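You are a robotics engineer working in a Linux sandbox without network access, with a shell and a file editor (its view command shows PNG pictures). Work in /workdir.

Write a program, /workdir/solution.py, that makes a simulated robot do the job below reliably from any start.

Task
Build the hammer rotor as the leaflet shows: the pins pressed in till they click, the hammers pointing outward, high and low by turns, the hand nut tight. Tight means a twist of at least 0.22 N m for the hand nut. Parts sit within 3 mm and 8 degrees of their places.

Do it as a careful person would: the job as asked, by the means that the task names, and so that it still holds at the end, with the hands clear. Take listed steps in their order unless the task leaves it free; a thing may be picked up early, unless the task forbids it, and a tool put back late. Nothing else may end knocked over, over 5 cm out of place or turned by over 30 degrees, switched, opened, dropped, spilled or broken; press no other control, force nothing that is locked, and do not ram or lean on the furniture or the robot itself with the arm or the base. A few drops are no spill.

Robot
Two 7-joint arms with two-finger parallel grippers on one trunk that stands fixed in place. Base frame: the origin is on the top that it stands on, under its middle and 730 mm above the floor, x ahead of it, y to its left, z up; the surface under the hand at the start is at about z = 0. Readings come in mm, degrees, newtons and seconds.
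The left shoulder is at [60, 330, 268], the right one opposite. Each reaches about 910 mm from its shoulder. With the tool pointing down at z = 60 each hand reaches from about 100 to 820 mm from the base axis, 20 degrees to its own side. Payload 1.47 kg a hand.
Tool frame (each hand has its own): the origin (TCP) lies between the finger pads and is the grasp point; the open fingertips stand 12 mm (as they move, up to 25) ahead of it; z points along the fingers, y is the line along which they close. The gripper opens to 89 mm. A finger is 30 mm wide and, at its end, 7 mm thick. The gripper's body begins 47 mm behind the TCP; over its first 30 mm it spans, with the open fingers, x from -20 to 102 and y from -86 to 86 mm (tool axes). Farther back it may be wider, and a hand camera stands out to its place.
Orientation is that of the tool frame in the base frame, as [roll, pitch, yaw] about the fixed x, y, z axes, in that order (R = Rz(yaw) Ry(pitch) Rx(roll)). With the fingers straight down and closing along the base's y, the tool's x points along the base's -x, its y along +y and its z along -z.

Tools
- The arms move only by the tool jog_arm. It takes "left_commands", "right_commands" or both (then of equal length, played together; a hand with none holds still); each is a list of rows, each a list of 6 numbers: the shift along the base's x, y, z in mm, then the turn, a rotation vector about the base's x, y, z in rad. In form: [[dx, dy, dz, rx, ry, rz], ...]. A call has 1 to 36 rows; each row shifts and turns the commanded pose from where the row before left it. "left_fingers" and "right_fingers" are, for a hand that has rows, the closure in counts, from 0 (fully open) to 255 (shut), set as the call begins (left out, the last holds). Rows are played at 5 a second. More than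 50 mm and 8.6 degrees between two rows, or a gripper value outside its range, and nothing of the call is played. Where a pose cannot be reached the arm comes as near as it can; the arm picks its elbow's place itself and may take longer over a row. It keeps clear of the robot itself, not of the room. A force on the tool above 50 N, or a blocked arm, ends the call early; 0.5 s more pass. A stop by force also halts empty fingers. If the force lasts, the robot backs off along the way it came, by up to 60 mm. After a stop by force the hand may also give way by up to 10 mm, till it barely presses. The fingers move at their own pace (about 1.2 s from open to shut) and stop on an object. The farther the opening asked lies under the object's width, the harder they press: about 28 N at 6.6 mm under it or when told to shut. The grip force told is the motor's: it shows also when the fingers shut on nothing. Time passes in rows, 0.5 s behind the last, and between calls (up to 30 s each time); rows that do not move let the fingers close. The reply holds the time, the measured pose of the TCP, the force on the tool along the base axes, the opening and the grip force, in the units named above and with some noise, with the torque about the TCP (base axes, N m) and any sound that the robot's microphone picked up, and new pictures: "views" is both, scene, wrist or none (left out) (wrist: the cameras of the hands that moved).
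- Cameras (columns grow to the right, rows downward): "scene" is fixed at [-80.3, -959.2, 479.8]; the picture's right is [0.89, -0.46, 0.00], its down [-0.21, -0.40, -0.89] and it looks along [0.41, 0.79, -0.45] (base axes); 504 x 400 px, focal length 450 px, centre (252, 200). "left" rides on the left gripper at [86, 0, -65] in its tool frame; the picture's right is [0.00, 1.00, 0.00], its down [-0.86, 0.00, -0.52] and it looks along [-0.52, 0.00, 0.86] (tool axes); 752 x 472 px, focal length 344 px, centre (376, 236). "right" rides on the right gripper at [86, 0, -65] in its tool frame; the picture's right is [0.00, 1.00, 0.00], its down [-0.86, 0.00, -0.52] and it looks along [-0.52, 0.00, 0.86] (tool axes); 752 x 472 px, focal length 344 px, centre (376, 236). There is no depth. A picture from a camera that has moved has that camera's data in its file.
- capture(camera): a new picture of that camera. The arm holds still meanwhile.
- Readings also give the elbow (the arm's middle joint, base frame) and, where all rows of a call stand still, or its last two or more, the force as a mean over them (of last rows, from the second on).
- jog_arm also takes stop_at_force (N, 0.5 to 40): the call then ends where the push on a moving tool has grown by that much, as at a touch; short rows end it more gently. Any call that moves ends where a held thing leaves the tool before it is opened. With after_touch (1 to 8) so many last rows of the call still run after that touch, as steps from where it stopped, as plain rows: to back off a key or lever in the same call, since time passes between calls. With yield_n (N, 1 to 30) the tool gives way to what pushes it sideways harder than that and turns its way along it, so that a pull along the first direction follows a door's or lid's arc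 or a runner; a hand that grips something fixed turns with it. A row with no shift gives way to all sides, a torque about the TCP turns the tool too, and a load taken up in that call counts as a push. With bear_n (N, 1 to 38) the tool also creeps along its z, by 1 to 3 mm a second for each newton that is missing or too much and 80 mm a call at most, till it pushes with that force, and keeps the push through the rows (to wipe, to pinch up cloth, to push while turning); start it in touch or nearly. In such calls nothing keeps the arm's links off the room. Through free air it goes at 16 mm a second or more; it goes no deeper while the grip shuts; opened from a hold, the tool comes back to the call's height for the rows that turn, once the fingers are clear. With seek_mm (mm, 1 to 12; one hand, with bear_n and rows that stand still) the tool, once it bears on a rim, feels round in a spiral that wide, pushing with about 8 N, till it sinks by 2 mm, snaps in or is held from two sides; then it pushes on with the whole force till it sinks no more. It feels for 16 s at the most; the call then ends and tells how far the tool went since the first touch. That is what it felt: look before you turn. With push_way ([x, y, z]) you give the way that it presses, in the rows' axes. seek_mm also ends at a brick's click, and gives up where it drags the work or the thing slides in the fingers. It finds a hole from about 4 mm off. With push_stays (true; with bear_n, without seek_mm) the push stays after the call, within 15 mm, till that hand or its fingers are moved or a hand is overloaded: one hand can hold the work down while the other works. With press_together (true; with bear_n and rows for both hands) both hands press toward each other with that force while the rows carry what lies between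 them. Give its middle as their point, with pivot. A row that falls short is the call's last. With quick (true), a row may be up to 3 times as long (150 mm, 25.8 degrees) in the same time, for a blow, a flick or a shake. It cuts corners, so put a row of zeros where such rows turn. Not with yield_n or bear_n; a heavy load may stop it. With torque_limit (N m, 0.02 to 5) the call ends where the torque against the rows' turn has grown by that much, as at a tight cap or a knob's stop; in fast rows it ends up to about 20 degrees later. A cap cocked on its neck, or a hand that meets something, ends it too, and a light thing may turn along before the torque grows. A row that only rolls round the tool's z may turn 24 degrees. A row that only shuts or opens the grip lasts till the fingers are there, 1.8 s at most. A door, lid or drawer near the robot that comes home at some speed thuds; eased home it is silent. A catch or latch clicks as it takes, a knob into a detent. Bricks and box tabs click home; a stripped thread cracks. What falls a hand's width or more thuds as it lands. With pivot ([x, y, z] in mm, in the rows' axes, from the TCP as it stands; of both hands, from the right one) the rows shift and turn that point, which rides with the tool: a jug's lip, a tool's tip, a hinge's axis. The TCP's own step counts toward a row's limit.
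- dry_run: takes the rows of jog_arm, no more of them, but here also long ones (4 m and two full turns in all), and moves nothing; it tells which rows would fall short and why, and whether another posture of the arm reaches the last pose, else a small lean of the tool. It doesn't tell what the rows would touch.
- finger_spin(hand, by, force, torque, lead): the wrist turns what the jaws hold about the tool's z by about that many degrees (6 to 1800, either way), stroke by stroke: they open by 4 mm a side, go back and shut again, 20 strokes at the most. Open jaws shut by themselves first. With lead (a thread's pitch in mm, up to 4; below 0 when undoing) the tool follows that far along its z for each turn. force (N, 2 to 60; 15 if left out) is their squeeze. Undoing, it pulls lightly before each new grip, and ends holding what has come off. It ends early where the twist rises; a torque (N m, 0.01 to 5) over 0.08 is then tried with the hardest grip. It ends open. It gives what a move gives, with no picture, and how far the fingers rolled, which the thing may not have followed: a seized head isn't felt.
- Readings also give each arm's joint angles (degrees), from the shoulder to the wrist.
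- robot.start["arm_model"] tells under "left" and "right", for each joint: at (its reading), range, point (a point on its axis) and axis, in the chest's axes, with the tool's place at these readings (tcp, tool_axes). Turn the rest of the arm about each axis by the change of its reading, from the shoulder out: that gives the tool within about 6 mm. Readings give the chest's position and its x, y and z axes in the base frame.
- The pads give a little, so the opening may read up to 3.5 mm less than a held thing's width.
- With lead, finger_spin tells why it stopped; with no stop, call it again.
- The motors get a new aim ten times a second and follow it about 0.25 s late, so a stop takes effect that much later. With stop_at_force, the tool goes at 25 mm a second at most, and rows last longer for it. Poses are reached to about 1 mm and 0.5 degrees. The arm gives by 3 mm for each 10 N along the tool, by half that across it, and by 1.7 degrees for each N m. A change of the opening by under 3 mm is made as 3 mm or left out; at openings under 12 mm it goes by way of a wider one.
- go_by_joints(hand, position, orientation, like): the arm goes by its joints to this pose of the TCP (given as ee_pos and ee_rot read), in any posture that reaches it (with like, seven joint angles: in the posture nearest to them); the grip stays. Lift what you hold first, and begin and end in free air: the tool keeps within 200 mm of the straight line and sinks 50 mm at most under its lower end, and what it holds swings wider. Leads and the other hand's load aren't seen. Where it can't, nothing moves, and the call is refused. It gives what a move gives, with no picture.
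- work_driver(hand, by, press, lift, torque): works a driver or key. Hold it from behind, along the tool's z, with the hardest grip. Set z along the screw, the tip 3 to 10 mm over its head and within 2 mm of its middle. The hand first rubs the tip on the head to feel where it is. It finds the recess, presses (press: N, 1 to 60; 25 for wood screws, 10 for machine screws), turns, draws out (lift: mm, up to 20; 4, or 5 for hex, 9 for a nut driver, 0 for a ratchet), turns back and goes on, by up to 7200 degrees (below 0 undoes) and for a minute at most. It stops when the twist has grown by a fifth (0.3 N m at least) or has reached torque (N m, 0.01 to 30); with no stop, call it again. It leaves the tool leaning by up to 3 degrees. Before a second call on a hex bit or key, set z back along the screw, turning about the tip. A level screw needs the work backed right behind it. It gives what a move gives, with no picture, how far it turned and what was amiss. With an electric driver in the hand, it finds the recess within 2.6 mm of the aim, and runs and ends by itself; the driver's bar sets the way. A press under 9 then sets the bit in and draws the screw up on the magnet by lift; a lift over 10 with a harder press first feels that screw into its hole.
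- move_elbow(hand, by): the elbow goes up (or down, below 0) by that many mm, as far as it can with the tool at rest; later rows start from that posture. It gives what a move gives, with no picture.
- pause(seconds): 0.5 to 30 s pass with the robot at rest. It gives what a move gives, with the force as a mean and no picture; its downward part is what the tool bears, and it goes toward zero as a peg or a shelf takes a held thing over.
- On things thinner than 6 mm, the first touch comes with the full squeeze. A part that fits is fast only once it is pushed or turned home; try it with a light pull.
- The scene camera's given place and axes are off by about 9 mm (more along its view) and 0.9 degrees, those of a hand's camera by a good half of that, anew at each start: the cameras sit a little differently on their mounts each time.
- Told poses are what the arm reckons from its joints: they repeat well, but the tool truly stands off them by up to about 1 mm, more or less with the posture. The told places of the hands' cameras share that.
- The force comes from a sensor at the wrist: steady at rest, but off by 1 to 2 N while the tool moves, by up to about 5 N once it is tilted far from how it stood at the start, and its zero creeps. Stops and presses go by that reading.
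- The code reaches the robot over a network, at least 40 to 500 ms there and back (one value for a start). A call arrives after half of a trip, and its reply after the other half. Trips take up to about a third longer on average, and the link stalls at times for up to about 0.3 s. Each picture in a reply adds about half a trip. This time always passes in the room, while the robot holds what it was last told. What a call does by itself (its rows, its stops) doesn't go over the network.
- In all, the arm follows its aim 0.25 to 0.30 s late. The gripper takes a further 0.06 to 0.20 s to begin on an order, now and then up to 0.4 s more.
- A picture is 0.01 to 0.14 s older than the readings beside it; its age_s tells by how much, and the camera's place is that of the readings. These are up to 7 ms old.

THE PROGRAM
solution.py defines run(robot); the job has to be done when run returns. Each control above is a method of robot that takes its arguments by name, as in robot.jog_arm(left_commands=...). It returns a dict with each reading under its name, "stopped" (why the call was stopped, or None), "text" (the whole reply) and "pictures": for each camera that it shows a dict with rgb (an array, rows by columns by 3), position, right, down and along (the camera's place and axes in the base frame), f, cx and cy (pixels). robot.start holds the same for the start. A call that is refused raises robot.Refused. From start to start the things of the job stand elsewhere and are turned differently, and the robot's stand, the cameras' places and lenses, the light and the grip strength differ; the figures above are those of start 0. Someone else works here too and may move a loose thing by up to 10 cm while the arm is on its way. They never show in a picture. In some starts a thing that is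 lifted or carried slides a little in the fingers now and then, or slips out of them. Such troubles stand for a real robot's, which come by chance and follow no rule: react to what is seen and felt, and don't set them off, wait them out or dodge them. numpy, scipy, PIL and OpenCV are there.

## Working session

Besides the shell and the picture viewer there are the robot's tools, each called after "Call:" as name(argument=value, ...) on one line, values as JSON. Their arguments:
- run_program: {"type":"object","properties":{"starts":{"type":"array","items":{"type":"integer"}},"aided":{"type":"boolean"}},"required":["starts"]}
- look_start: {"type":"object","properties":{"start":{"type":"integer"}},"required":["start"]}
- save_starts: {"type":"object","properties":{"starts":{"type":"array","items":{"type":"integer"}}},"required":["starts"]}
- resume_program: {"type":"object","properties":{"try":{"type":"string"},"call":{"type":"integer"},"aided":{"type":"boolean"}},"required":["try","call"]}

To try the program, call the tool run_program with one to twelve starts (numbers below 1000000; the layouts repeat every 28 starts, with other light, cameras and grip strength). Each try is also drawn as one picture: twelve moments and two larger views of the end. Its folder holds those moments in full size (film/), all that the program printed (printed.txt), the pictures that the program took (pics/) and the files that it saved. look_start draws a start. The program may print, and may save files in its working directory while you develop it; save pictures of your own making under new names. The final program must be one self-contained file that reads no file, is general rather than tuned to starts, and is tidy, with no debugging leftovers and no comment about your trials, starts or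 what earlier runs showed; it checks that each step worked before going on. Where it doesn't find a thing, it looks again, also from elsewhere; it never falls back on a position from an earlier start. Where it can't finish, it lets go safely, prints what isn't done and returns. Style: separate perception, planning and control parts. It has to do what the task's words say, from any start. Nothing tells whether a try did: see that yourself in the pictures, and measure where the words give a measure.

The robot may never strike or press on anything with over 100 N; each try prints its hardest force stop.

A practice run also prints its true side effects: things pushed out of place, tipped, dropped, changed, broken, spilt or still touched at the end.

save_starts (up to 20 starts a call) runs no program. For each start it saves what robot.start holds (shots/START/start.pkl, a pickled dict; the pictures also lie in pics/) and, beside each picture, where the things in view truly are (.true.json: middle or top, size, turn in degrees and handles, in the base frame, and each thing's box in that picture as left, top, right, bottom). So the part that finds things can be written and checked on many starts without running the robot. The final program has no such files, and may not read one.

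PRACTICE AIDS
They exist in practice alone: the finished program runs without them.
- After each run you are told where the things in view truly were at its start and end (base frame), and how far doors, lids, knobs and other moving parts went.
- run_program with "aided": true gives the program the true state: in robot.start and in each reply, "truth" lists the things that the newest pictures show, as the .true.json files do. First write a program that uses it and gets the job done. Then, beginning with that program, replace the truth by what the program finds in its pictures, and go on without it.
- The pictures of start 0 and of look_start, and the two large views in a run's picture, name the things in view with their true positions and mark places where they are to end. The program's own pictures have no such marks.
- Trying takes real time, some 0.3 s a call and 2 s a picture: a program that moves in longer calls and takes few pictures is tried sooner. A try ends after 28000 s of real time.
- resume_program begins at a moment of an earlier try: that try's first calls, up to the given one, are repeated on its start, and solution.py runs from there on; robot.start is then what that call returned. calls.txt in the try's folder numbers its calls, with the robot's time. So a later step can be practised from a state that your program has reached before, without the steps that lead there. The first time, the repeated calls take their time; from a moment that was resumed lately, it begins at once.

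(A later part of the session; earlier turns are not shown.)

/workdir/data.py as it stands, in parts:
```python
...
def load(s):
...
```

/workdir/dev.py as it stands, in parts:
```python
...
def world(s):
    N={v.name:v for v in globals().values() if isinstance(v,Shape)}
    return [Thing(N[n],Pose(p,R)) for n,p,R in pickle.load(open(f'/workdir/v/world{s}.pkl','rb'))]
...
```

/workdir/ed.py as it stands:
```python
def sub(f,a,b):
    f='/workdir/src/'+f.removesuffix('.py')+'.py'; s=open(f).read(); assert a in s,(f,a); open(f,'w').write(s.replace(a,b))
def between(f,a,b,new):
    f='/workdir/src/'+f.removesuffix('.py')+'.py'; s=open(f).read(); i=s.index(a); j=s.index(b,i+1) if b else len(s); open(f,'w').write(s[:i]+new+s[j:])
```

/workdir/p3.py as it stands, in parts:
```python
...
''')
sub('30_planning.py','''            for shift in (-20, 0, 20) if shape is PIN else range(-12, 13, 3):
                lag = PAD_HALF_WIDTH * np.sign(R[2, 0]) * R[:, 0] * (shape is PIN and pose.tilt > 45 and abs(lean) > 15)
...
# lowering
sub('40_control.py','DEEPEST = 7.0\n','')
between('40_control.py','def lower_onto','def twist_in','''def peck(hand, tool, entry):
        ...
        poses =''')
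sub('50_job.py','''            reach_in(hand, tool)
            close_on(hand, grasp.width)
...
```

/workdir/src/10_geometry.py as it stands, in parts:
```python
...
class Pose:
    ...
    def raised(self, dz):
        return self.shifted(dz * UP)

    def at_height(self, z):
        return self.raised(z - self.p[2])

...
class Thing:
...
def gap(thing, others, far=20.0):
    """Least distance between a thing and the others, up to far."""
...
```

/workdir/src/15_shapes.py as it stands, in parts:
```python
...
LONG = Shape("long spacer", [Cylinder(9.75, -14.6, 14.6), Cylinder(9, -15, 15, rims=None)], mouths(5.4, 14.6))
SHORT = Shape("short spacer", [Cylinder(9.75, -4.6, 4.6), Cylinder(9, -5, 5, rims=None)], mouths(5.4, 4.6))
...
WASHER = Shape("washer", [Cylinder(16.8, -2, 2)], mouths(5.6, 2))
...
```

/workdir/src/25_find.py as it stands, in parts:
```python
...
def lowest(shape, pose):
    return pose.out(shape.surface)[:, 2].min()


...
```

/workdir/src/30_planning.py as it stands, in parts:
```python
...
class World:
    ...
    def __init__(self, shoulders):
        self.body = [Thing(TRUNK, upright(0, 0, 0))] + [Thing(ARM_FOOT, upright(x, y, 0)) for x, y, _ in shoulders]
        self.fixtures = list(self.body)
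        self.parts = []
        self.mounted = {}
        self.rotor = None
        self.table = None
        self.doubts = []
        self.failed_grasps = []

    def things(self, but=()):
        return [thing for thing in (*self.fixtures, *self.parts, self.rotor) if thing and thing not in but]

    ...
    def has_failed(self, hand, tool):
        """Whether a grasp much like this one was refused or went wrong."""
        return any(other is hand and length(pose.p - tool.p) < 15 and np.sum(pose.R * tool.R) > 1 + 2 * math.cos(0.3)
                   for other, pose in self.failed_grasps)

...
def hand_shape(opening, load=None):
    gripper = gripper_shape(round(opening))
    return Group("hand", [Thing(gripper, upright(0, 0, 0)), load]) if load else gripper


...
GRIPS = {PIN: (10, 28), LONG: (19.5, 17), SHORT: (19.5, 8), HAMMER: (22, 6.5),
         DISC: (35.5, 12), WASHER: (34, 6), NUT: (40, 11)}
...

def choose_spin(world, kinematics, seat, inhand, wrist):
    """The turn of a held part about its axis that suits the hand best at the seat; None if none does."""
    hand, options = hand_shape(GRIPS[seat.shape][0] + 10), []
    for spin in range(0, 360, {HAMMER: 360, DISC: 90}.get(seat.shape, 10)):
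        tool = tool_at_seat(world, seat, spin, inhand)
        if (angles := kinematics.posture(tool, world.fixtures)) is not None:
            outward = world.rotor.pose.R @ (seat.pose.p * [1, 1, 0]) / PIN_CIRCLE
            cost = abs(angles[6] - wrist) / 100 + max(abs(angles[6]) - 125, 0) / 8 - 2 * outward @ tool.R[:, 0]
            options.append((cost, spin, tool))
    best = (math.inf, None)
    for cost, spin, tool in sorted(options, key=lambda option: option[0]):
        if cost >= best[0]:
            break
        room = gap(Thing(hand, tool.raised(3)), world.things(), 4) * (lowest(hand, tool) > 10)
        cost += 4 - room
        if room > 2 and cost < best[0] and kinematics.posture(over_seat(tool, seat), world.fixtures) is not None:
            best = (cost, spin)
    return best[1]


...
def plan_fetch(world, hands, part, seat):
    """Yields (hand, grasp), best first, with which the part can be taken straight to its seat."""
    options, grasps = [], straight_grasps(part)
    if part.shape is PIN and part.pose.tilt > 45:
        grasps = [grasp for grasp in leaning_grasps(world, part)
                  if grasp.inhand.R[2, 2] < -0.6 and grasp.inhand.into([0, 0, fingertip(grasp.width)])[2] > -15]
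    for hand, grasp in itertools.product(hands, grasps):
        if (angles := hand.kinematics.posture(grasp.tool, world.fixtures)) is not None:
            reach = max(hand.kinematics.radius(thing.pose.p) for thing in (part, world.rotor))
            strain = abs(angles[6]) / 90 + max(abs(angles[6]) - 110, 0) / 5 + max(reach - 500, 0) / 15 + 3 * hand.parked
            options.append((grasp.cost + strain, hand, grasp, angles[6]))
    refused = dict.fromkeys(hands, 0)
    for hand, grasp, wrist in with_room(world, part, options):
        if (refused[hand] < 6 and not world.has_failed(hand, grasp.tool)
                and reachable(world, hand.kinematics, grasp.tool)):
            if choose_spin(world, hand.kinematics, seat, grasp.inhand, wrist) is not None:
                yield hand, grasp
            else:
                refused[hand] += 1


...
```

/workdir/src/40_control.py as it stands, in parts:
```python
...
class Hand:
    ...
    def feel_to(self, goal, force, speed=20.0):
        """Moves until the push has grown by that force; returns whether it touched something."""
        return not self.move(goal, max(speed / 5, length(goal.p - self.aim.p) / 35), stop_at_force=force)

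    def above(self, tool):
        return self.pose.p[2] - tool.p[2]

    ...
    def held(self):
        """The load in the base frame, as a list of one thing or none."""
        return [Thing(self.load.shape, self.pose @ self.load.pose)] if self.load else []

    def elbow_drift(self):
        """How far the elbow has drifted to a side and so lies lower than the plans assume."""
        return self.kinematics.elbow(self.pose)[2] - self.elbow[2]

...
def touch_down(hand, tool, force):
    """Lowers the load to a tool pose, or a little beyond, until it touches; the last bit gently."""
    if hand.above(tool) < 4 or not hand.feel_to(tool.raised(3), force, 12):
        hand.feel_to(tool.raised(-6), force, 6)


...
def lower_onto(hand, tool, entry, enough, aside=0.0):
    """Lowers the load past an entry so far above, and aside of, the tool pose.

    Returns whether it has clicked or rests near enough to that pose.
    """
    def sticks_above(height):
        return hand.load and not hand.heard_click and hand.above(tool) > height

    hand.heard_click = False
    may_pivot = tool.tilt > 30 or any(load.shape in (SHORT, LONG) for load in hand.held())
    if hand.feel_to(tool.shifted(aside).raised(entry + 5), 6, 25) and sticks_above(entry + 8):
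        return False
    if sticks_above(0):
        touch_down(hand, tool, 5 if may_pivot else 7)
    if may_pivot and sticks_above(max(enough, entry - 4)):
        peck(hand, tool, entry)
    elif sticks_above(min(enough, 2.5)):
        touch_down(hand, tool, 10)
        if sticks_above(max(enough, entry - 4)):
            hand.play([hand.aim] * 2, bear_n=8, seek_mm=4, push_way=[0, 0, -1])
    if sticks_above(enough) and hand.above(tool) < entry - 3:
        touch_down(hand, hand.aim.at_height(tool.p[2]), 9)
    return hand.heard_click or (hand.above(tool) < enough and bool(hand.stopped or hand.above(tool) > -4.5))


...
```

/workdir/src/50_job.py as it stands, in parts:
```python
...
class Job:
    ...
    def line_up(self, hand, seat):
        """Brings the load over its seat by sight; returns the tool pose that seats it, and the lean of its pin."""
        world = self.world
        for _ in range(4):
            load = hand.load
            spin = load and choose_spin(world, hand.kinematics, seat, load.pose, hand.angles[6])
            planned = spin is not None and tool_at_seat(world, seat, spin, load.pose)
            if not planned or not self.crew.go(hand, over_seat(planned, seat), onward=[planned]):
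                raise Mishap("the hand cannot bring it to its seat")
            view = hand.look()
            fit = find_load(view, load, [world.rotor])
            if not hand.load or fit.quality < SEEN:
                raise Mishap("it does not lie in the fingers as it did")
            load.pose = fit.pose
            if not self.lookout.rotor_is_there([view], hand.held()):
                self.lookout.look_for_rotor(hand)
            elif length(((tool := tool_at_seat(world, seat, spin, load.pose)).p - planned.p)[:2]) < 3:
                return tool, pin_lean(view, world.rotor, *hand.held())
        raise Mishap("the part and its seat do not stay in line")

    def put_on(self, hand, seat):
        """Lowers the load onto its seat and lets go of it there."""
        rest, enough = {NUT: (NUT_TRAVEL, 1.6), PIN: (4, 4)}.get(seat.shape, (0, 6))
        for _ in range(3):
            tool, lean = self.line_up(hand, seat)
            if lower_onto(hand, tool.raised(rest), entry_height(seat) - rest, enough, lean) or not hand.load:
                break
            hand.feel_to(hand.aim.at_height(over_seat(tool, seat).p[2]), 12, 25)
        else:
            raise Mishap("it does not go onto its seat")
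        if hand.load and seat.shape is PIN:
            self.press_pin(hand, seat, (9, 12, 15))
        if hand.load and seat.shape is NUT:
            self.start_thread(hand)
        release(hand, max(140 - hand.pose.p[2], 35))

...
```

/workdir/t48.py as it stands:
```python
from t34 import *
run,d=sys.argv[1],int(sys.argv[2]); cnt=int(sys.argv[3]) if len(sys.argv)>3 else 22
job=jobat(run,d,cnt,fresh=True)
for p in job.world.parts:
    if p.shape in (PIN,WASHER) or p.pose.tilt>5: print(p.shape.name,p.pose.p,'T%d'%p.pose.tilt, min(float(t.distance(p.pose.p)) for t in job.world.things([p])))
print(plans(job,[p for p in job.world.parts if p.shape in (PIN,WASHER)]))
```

```bash
cd /workdir; ./lg 032_start303 | sed -n 225,246p | cut -c1-190; grep -h -o "passed its limit at [0-9]* N" runs/*/log.txt | sort | uniq -c; grep -l "passed its limit" runs/*/log.txt; grep -A3 -E "^24[23] " runs/032_start303/log.txt | cut -c1-900
```

```text
232 t449 {left 11 f153} [219.5 109.7 103.5] [-179.9 0.2 -55.1] F [0.3 0.4 0.3] T [-0.05 0.04 0.01] w 35.5 0.0 ez551  | 
  # plan lower spacer 2 left [219. 110.  13.] T0 direct lean0 [ 0.    0.   22.18] cost0.0
233 t450 {left 1 views: wrist} [219.5 109.5 103.8] [-179.9 0.1 -55.1] F [0.2 0.3 0.5] T [-0.03 0.03 0.01] w 35.5 0.1 ez550  | 
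  # track short spacer [0.2 0.6 0. ] [-0.  0. -0.] q0.87 n65 
234 t454 {left 18 stop_at_force: 6} [219.5 109.4 33.5] [-179.9 0.2 -55.1] F [0.3 0.2 0.6] T [-0.04 0.05 0.02] w 35.5 0.1 ez565  | 
235 t456 {left 1 f255} [219.4 109.4 33.5] [-179.9 0.2 -54.6] F [0.3 0.3 0.6] T [-0.03 0.03 0.02] w 19.5 27.9 ez565  | 
236 t458 {left 4} [220.1 109.4 63.7] [-179.9 0.1 -54.6] F [0.3 0.2 0.0] T [-0.03 0.04 0.02] w 19.5 28.0 ez561  | 
== mark 236 holding lower spacer 2 wall509
238 t461 {left 10} [361.2 -59.1 146.6] [179.8 0.1 -56.3] F [0.3 0.3 0.1] T [-0.04 0.04 0.01] w 19.2 28.0 ez547  | 
239 t462 {left 1 views: wrist} [361.3 -59.3 147.3] [179.8 0.1 -56.3] F [0.4 0.4 -0.1] T [-0.05 0.06 0.01] w 19.2 27.8 ez548  | 
  # load [0. 0. 0.] [0. 0. 0.] q0.64 n66 
  # track rotor [-0.1 -0.3  0. ] [0.  0.  0.6] q0.56 n611 
240 t465 {left 9 stop_at_force: 6} [360.2 -58.9 105.9] [-179.9 -0.4 -55.8] F [0.2 0.1 0.1] T [-0.01 0.03 0.01] w 19.2 28.6 ez540  | 
241 t471 {left 25 stop_at_force: 5} [360.6 -59.3 45.8] [-179.9 -0.4 -55.8] F [0.6 0.0 0.3] T [-0.08 0.02 0.01] w 18.9 27.7 ez524  | 
242 t473 {left 8 stop_at_force: 5} [361.3 -60.1 47.1] [-179.9 -0.4 -55.9] F [-0.7 0.9 3.8] T [0.01 0.04 0.02] w 18.9 28.3 ez524 STOP | stops so far: 1 the hardest at 50 N stopped in row 6 (l
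243 t475 {left 9 stop_at_force: 10} [359.9 -59.1 43.8] [-179.9 -0.2 -55.8] F [0.4 0.1 0.5] T [-0.03 0.06 0.01] w 18.9 27.6 ez523 STOP | stops so far: 2 the hardest at 50 N stopped in row 2 (
  # lowered True [-1.3  0.4  0.3] entry 58.0 lean [-0.6  0.3  0. ]
244 t476 {left 1 f170} [359.8 -58.9 43.3] [-179.9 -0.2 -55.8] F [0.4 0.1 0.2] T [-0.01 0.05 0.01] w 29.1 0.0 ez522  | stops so far: 2 the hardest at 50 N
245 t478 {left 7} [359.6 -59.2 139.6] [-179.9 -0.2 -55.8] F [0.3 0.0 0.5] T [-0.01 0.04 0.01] w 29.1 0.0 ez547  | stops so far: 2 the hardest at 50 N
246 t479 {left 1 views: wrist} [359.7 -59.4 139.3] [-179.9 -0.2 -55.8] F [0.4 0.2 0.5] T [-0.03 0.06 0.01] w 29.1 0.1 ez547  | stops so far: 2 the hardest at 50 N
  # track rotor [-0.4  0.4  0. ] [0.  0.  0.1] q0.53 n586 
  # seated short spacer 90 [0.3 0.2 1. ] [0.7 0.8 0. ] q0.69 n52
      4 passed its limit at 50 N
runs/025_start217/log.txt
runs/026_start287/log.txt
runs/032_start303/log.txt
242 t473 cpu43 jog_arm {'left_commands': 8, 'stop_at_force': 5} [361.3, -60.1, 47.1] [-179.9, -0.4, -55.9] F [-0.7, 0.9, 3.8] T [0.01, 0.04, 0.02] w 18.9 28.3 q [44, 21, 8, 124, -5, 36, 0] ez524 STOP | stops so far: 1, the hardest at 50 N stopped in row 6 (left hand): the force on the tool passed its limit at 50 N (the readings are from after the stop); the commanded pose is now the measured one
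243 t475 cpu43 jog_arm {'left_commands': 9, 'stop_at_force': 10} [359.9, -59.1, 43.8] [-179.9, -0.2, -55.8] F [0.4, 0.1, 0.5] T [-0.03, 0.06, 0.01] w 18.9 27.6 q [44, 21, 8, 124, -5, 35, 0] ez523 STOP | stops so far: 2, the hardest at 50 N stopped in row 2 (left hand): the force on the tool passed its limit at 50 N (the readings are from after the stop); the commanded pose is now the measured one
  # lowered True [-1.3  0.4  0.3] entry 58.0 lean [-0.6  0.3  0. ]
244 t476 cpu43 jog_arm {'left_commands': 1, 'left_fingers': 170} [359.8, -58.9, 43.3] [-179.9, -0.2, -55.8] F [0.4, 0.1, 0.2] T [-0.01, 0.05, 0.01] w 29.1 0.0 q [44, 21, 8, 124, -5, 35, 0] ez522  | stops so far: 2, the hardest at 50 N
245 t478 cpu43 jog_arm {'left_commands': 7} [359.6, -59.2, 139.6] [-179.9, -0.2, -55.8] F [0.3, 0.0, 0.5] T [-0.01, 0.04, 0.01] w 29.1 0.0 q [43, 10, 10, 120, -2, 50, -2] ez547  | stops so far: 2, the hardest at 50 N
```

```bash
cd /workdir; for r in 025_start217 026_start287; do grep -B4 -A2 "passed its limit" runs/$r/log.txt | cut -c1-230; echo; done; grep -h -o "the hardest at [0-9]* N" runs/*/log.txt | sort | uniq -c;  python3 entry.py 032; cat entry.py
```

```text
168 t383 cpu60 jog_arm {'right_commands': 1, 'views': 'wrist'} [430.5, 214.9, 148.0] [-179.9, -0.1, 78.2] F [-0.1, -0.3, -0.4] T [0.05, -0.01, 0.01] w 18.9 27.9 q [34, 48, 37, 68, -28, 72, -9] ez433  | 
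  # load [0. 0. 0.] [0. 0. 0.] q0.67 n65 TRUE-est [-0.4 -0.6  0.5] y114.0 T0
  # track rotor [1.2 0.8 0. ] [0.  0.  0.4] q0.66 n393 TRUE-est [ 0.2 -0.4  0. ] y99.0 T0
169 t386 cpu60 jog_arm {'right_commands': 9, 'stop_at_force': 6} [431.1, 215.6, 106.5] [-179.9, -0.1, 78.2] F [0.1, -0.2, -0.2] T [0.03, 0.02, 0.0] w 18.9 28.1 q [34, 50, 35, 71, -29, 67, -8] ez423  | 
170 t393 cpu60 jog_arm {'right_commands': 31, 'stop_at_force': 7} [431.5, 216.5, 44.3] [-179.9, -0.1, 78.2] F [-0.3, -0.7, 0.2] T [0.11, -0.04, 0.01] w 18.9 27.9 q [34, 55, 33, 73, -31, 61, -7] ez400 STOP | stops so far: 1, the ha
  # lowered True [-0.2  0.2 -0.2] entry 58.0
171 t394 cpu60 jog_arm {'right_commands': 1, 'right_fingers': 170} [431.6, 216.8, 44.7] [-179.9, -0.1, 78.2] F [0.0, -0.4, 0.0] T [0.06, 0.01, 0.0] w 29.1 0.1 q [34, 55, 33, 73, -31, 61, -7] ez401  | stops so far: 1, the hardest a

185 t334 cpu41 jog_arm {'right_commands': 1, 'views': 'wrist'} [263.8, -82.3, 148.5] [-180.0, -0.2, 134.8] F [0.7, 0.1, 0.1] T [-0.01, 0.11, -0.01] w 18.7 28.4 q [34, -24, 16, 153, 9, 50, -91] ez555  | 
  # load [0. 0. 0.] [0. 0. 0.] q0.68 n66 
  # track rotor [ 0.8 -0.2  0. ] [ 0.   0.  -0.4] q0.71 n386 
186 t337 cpu41 jog_arm {'right_commands': 9, 'stop_at_force': 6} [264.8, -82.6, 107.2] [179.9, 0.3, 134.8] F [0.5, -0.3, -0.1] T [0.05, 0.08, -0.01] w 18.7 27.7 q [34, -18, 17, 157, 8, 41, -90] ez561  | 
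187 t343 cpu41 jog_arm {'right_commands': 29, 'stop_at_force': 7} [265.0, -82.9, 43.3] [-180.0, 0.3, 134.8] F [0.3, 0.5, 0.0] T [0.03, 0.08, -0.01] w 18.7 28.1 q [32, -6, 19, 159, 3, 26, -87] ez563 STOP | stops so far: 1, the hard
  # lowered True [-0.2 -0.9 -1.2] entry 58.0
188 t344 cpu41 jog_arm {'right_commands': 1, 'right_fingers': 170} [264.9, -82.9, 43.3] [-180.0, 0.3, 134.8] F [0.5, 0.0, 0.1] T [0.01, 0.09, -0.01] w 29.2 0.0 q [32, -6, 19, 159, 3, 26, -87] ez563  | stops so far: 1, the hardest 

   1276 the hardest at 50 N
pin {'ok': 35, ' FAIL': 17, '10': 11, '10seek': 2}
setdown {'ok': 5}
short {'ok': 41, 'peck FAIL': 2, '10': 2, 'peck': 5}
long {'ok': 40, 'peck': 8}
hammer {'ok': 47, '10seek': 1}
rotor disc {'ok': 12}
washer {'ok': 11, '10 FAIL': 1, 'peck': 1}
hand nut {'ok': 12}
import re,sys,glob,collections
C=collections.defaultdict(collections.Counter)
for pre in sys.argv[1:]:
  for d in sorted(glob.glob(f'runs/{pre}*')):
    L=open(d+'/log.txt').read().split('\n'); lab=''
    for i,l in enumerate(L):
        if m:=re.search(r'holding ([a-z ]+?)( \d)? cpu',l): lab=m.group(1); k=int(m.group(2) or 0); lab=('short' if (k%2==0)==('lower' in lab) else 'long') if 'spacer' in lab else lab
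        if 'recover' in l: lab='setdown'
        if '# lowered' in l:
            j=i-1; seg=[]
            while '# track' not in L[j] and '==' not in L[j]: seg.append(L[j]); j-=1
            s=' '.join(seg); key=('10' if "force': 10" in s else '')+('seek' if 'seek' in s else '')+('peck' if 'peck' in s else '')+('' if 'True' in l else ' FAIL')
            C[lab][key or 'ok']+=1
for k,v in C.items(): print(k,dict(v))
```

```bash
cd /workdir; for s in 301 302 303 304 305 306 307 308 309 310 311; do ./lg 032_start$s | grep -E "^( +# (lowered False|load)|##|== mark [0-9]+ holding)" | grep -B2 -A1 -E "lowered False" | cut -c1-130 | sed "s/^/$s /"; done; for s in 302 303 307 309; do ./lg 032_start$s | grep -E "^( +# (plan|track [lsh])|##)" | grep -B2 -A2 "closed to 0" | cut -c1-130 | sed "s/^/$s /"; done
```

```text
302 == mark 492 holding washer wall1196
302   # load [0. 0. 0.] [0. 0. 0.] q0.63 n76 
302   # lowered False [ 0.7  0.2 10.5] entry 15.6 lean [0. 0. 0.]
302   # load [-1.  -0.4 -0.5] [  0.  -33.7   0. ] q0.77 n68 
307 == mark 270 holding lower spacer 4 wall520
307   # load [0. 0. 0.] [0. 0. 0.] q0.70 n61 
307   # lowered False [ 2.4 -1.7 58.3] entry 58.0 lean [ 1.5 -1.5  0. ]
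307   # load [0. 0. 0.] [0. 0. 0.] q0.63 n66 
302   # plan upper spacer 1 right [244. 343.  13.] T0 direct lean0 [ 0.    0.   22.18] cost0.0
302   # track short spacer [-0.1  0.2  0. ] [-0. -0. -0.] q0.84 n65 
302 ## upper spacer 1: the fingers closed to 0 mm instead of 20 mm
302   # plan upper spacer 1 right [242. 267.  13.] T0 direct lean0 [ 0.    0.   22.18] cost0.0
302   # track short spacer [-0.1  0.5  0. ] [ 0. -0. -0.] q0.87 n65 
303   # plan lower spacer 3 left [320. 177.  23.] T0 direct lean0 [ 0.    0.   23.18] cost0.0
303   # track long spacer [0.  0.5 0. ] [ 0.  0. -0.] q0.82 n82 
303 ## lower spacer 3: the fingers closed to 0 mm instead of 20 mm
303   # plan lower spacer 3 right [274. 200.  23.] T0 direct lean0 [ 0.    0.   23.18] cost0.0
303   # track long spacer [-0.1 -0.3  0. ] [ 0. -0. -0.] q0.86 n81 
307   # plan lower spacer 2 right [190. 109.   5.] T0 direct lean0 [ 0.    0.   22.18] cost0.0
307   # track short spacer [ 0.1 -0.2  0. ] [ 0.  0. -0.] q0.83 n65 
307 ## lower spacer 2: the fingers closed to 0 mm instead of 20 mm
307   # plan lower spacer 2 right [178. 162.   5.] T0 direct lean0 [ 0.    0.   22.18] cost0.0
307   # track short spacer [ 0.2 -0.3  0. ] [ 0.  0. -0.] q0.88 n65 
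309   # plan upper spacer 3 right [203. 339.   9.] T90 RESTAGE lean4 [-5.93  0.   24.16] cost16.7
309   # track short spacer [-0.2 -1.3  0. ] [ 0.   0.  -5.1] q0.70 n66 
309 ## upper spacer 3: the fingers closed to 0 mm instead of 20 mm
309   # plan upper spacer 3 left [202. 338.   9.] T90 RESTAGE lean34 [ 7.95  0.   20.84] cost8.2
309   # track short spacer [ 0.2 -0.4  0. ] [-0.  0.  0.] q0.74 n60 
```

```bash
cd /workdir; PYTHONPATH=. python3 - <<'E'
from ed import *
sub('40_control.py','''    """Lowers the load to a tool pose, or a little beyond, until it touches; the last bit gently."""
    if hand.above(tool) < 4 or''','''    """Lowers the load to a tool pose until it touches, the last bit gently; a spacer slides that bit by itself."""
    if hand.holds(SHORT, LONG):
        hand.feel_to(tool.raised(1.5), force, 12)
    elif hand.above(tool) < 4 or''')
sub('40_control.py',"may_pivot = tool.tilt > 30 or any(load.shape in (SHORT, LONG) for load in hand.held())","may_pivot = tool.tilt > 30 or hand.holds(SHORT, LONG, WASHER)")
sub('40_control.py','''    def elbow_drift(self):''','''    def holds(self, *shapes):
        return bool(self.load) and self.load.shape in shapes

    def elbow_drift(self):''')
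sub('30_planning.py','''def choose_spin(world, kinematics, seat, inhand, wrist):''','''def choose_spin(world, hand, seat, inhand, wrist):''')
sub('30_planning.py','''    hand, options = hand_shape(GRIPS[seat.shape][0] + 10), []
    for spin''','''    kinematics, shape, options = hand.kinematics, hand_shape(GRIPS[seat.shape][0] + 10), []
    for spin''')
sub('30_planning.py',"            options.append((cost, spin, tool))","            options.append((cost + 3 * world.has_failed(hand, tool), spin, tool))")
sub('30_planning.py',"room = gap(Thing(hand, tool.raised(3)), world.things(), 4) * (lowest(hand, tool) > 10)","room = gap(Thing(shape, tool.raised(3)), world.things(), 4) * (lowest(shape, tool) > 10)")
sub('30_planning.py',"choose_spin(world, hand.kinematics, seat, grasp.inhand, wrist)","choose_spin(world, hand, seat, grasp.inhand, wrist)")
sub('50_job.py',"choose_spin(world, hand.kinematics, seat, load.pose, hand.angles[6])","choose_spin(world, hand, seat, load.pose, hand.angles[6])")
sub('50_job.py','''                break
            hand.feel_to(hand.aim.at_height(over_seat''','''                break
            self.world.failed_poses.append((hand, tool))
            hand.feel_to(hand.aim.at_height(over_seat''')
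sub('30_planning.py','"""Whether a grasp much like this one was refused or went wrong."""','"""Whether the work at a tool pose much like this one was refused or went wrong."""')
E
sed -i 's/failed_grasps/failed_poses/g' src/*.py dbg.py full*.py; grep -n "choose_spin" *.py | grep -v solution | head; cat full.py; cat full3.py; python3 t48.py 032_start300 116; python3 mk.py final; python3 lint.py
```

```text
e1.py:16:        spin=choose_spin(w,hand.kinematics,seat,hand.load.pose,hand.angles[6])
e20.py:24:            spin = choose_spin(w, hand.kinematics, seat, hand.load.pose, hand.angles[6])
e4.py:15:    spin=choose_spin(w,hand.kinematics,seat,hand.load.pose,hand.angles[6])
t7.py:30:                sp=choose_spin(w,h.kinematics,seat,g.inhand,h.angles[6]); q=h.angles[6]
def main(job):
    try:
        job.build(); print('built')
    except Mishap as m:
        print(m, job.undone())
    job.clear_hands()
def main(job):
    import random
    rnd = random.Random(int(abs(job.hands[0].pose.p.sum() * 10) + job.hands[0].robot.start['pictures']['scene']['rgb'][::40, ::40].sum()))
    W = {PIN: 1, LONG: .5, SHORT: .5, HAMMER: 1, DISC: 2, WASHER: 8, NUT: 8}
    drops = rnd.choices(job.seats, [W[s.shape] for s in job.seats], k=4)
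    soft = [rnd.choice(job.seats[:4])]
    line_up, play, press_pin = Job.line_up, Hand.play, Job.press_pin
    armed = []
    def lu(self, hand, seat):
        if seat in drops:
            drops.remove(seat); armed.append(seat)
        return line_up(self, hand, seat)
    def pl(self, poses, opening=None, **k):
        if armed and self.load and len(poses) > 3:
            seat = armed.pop(); n = rnd.randrange(1, len(poses) - 2)
            if not play(self, poses[:n]): return False
            play(self, poses[n:n + 3], self.opening + 8); self.load = None
            log('## dropped', seat.label, n, len(poses), poses[n].p.round(), 'rotor', job.world.rotor.pose.p.round())
            raise Mishap('injected')
        return play(self, poses, opening, **k)
    def pp(self, hand, seat, forces):
        if seat in soft and not hand.heard_click:
            soft.remove(seat); log('## not pressed', seat.label); return
        press_pin(self, hand, seat, forces)
    Job.line_up, Hand.play, Job.press_pin = lu, pl, pp
    try:
        job.build(); print('built')
    except Mishap as m:
        print(m, job.undone())
    job.clear_hands()
t 15
missing {}
pin [321.02 -75.3   53.  ] T0 27.03797818794498
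washer [ 356.8  -445.61   17.17] T0 2.1746475331598454
pin [449.55 283.1   43.  ] T0 19.2
pin [449.33 115.08  43.  ] T0 19.199999999999992
long spacer [544.12  89.92   9.75] T90 23.85253459686749
pin [321, -75, 53] T0 Rl0 9s; pin [450, 283, 43] T0 Rl0 5s; pin [449, 115, 43] T0 Rl0 6s
undefined set()
unused []
long [] blank3 0 lines 2573
```

```bash
cd /workdir; cp -r src src_bak8; tail -15 solution.py; head -20 solution.py
```

```text
                + [f"{seat.label} has not clicked" for seat in self.world.mounted
                   if seat.shape is PIN and seat not in self.clicked]
                + [f"{seat.label} does not point outward" for seat in self.world.askew(7.5)]
                + ["the hand nut is not tight"] * (not self.tight))


def run(robot):
    job = Job(robot)
    try:
        job.build()
        print("The rotor is built.")
    except Mishap as mishap:
        print(mishap, *job.undone(), sep="\nNot done: ")
    finally:
        job.clear_hands()
"""Builds the hammer rotor of the leaflet with two arms.

Order of work: pins, lower spacers, hammers, upper spacers, disc, washer, hand nut.
The file has five parts: geometry, perception, planning, control and the job itself.
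Lengths are in mm, forces in N and angles in degrees, rotation vectors in rad.
"""
import itertools
import math
from contextlib import suppress
from dataclasses import dataclass, replace
from functools import cache, cached_property
from typing import NamedTuple

import cv2
import numpy as np
from scipy.spatial.transform import Rotation

# ======================================================================================
# Geometry: frames, solids and the shapes of the things
# ======================================================================================
```

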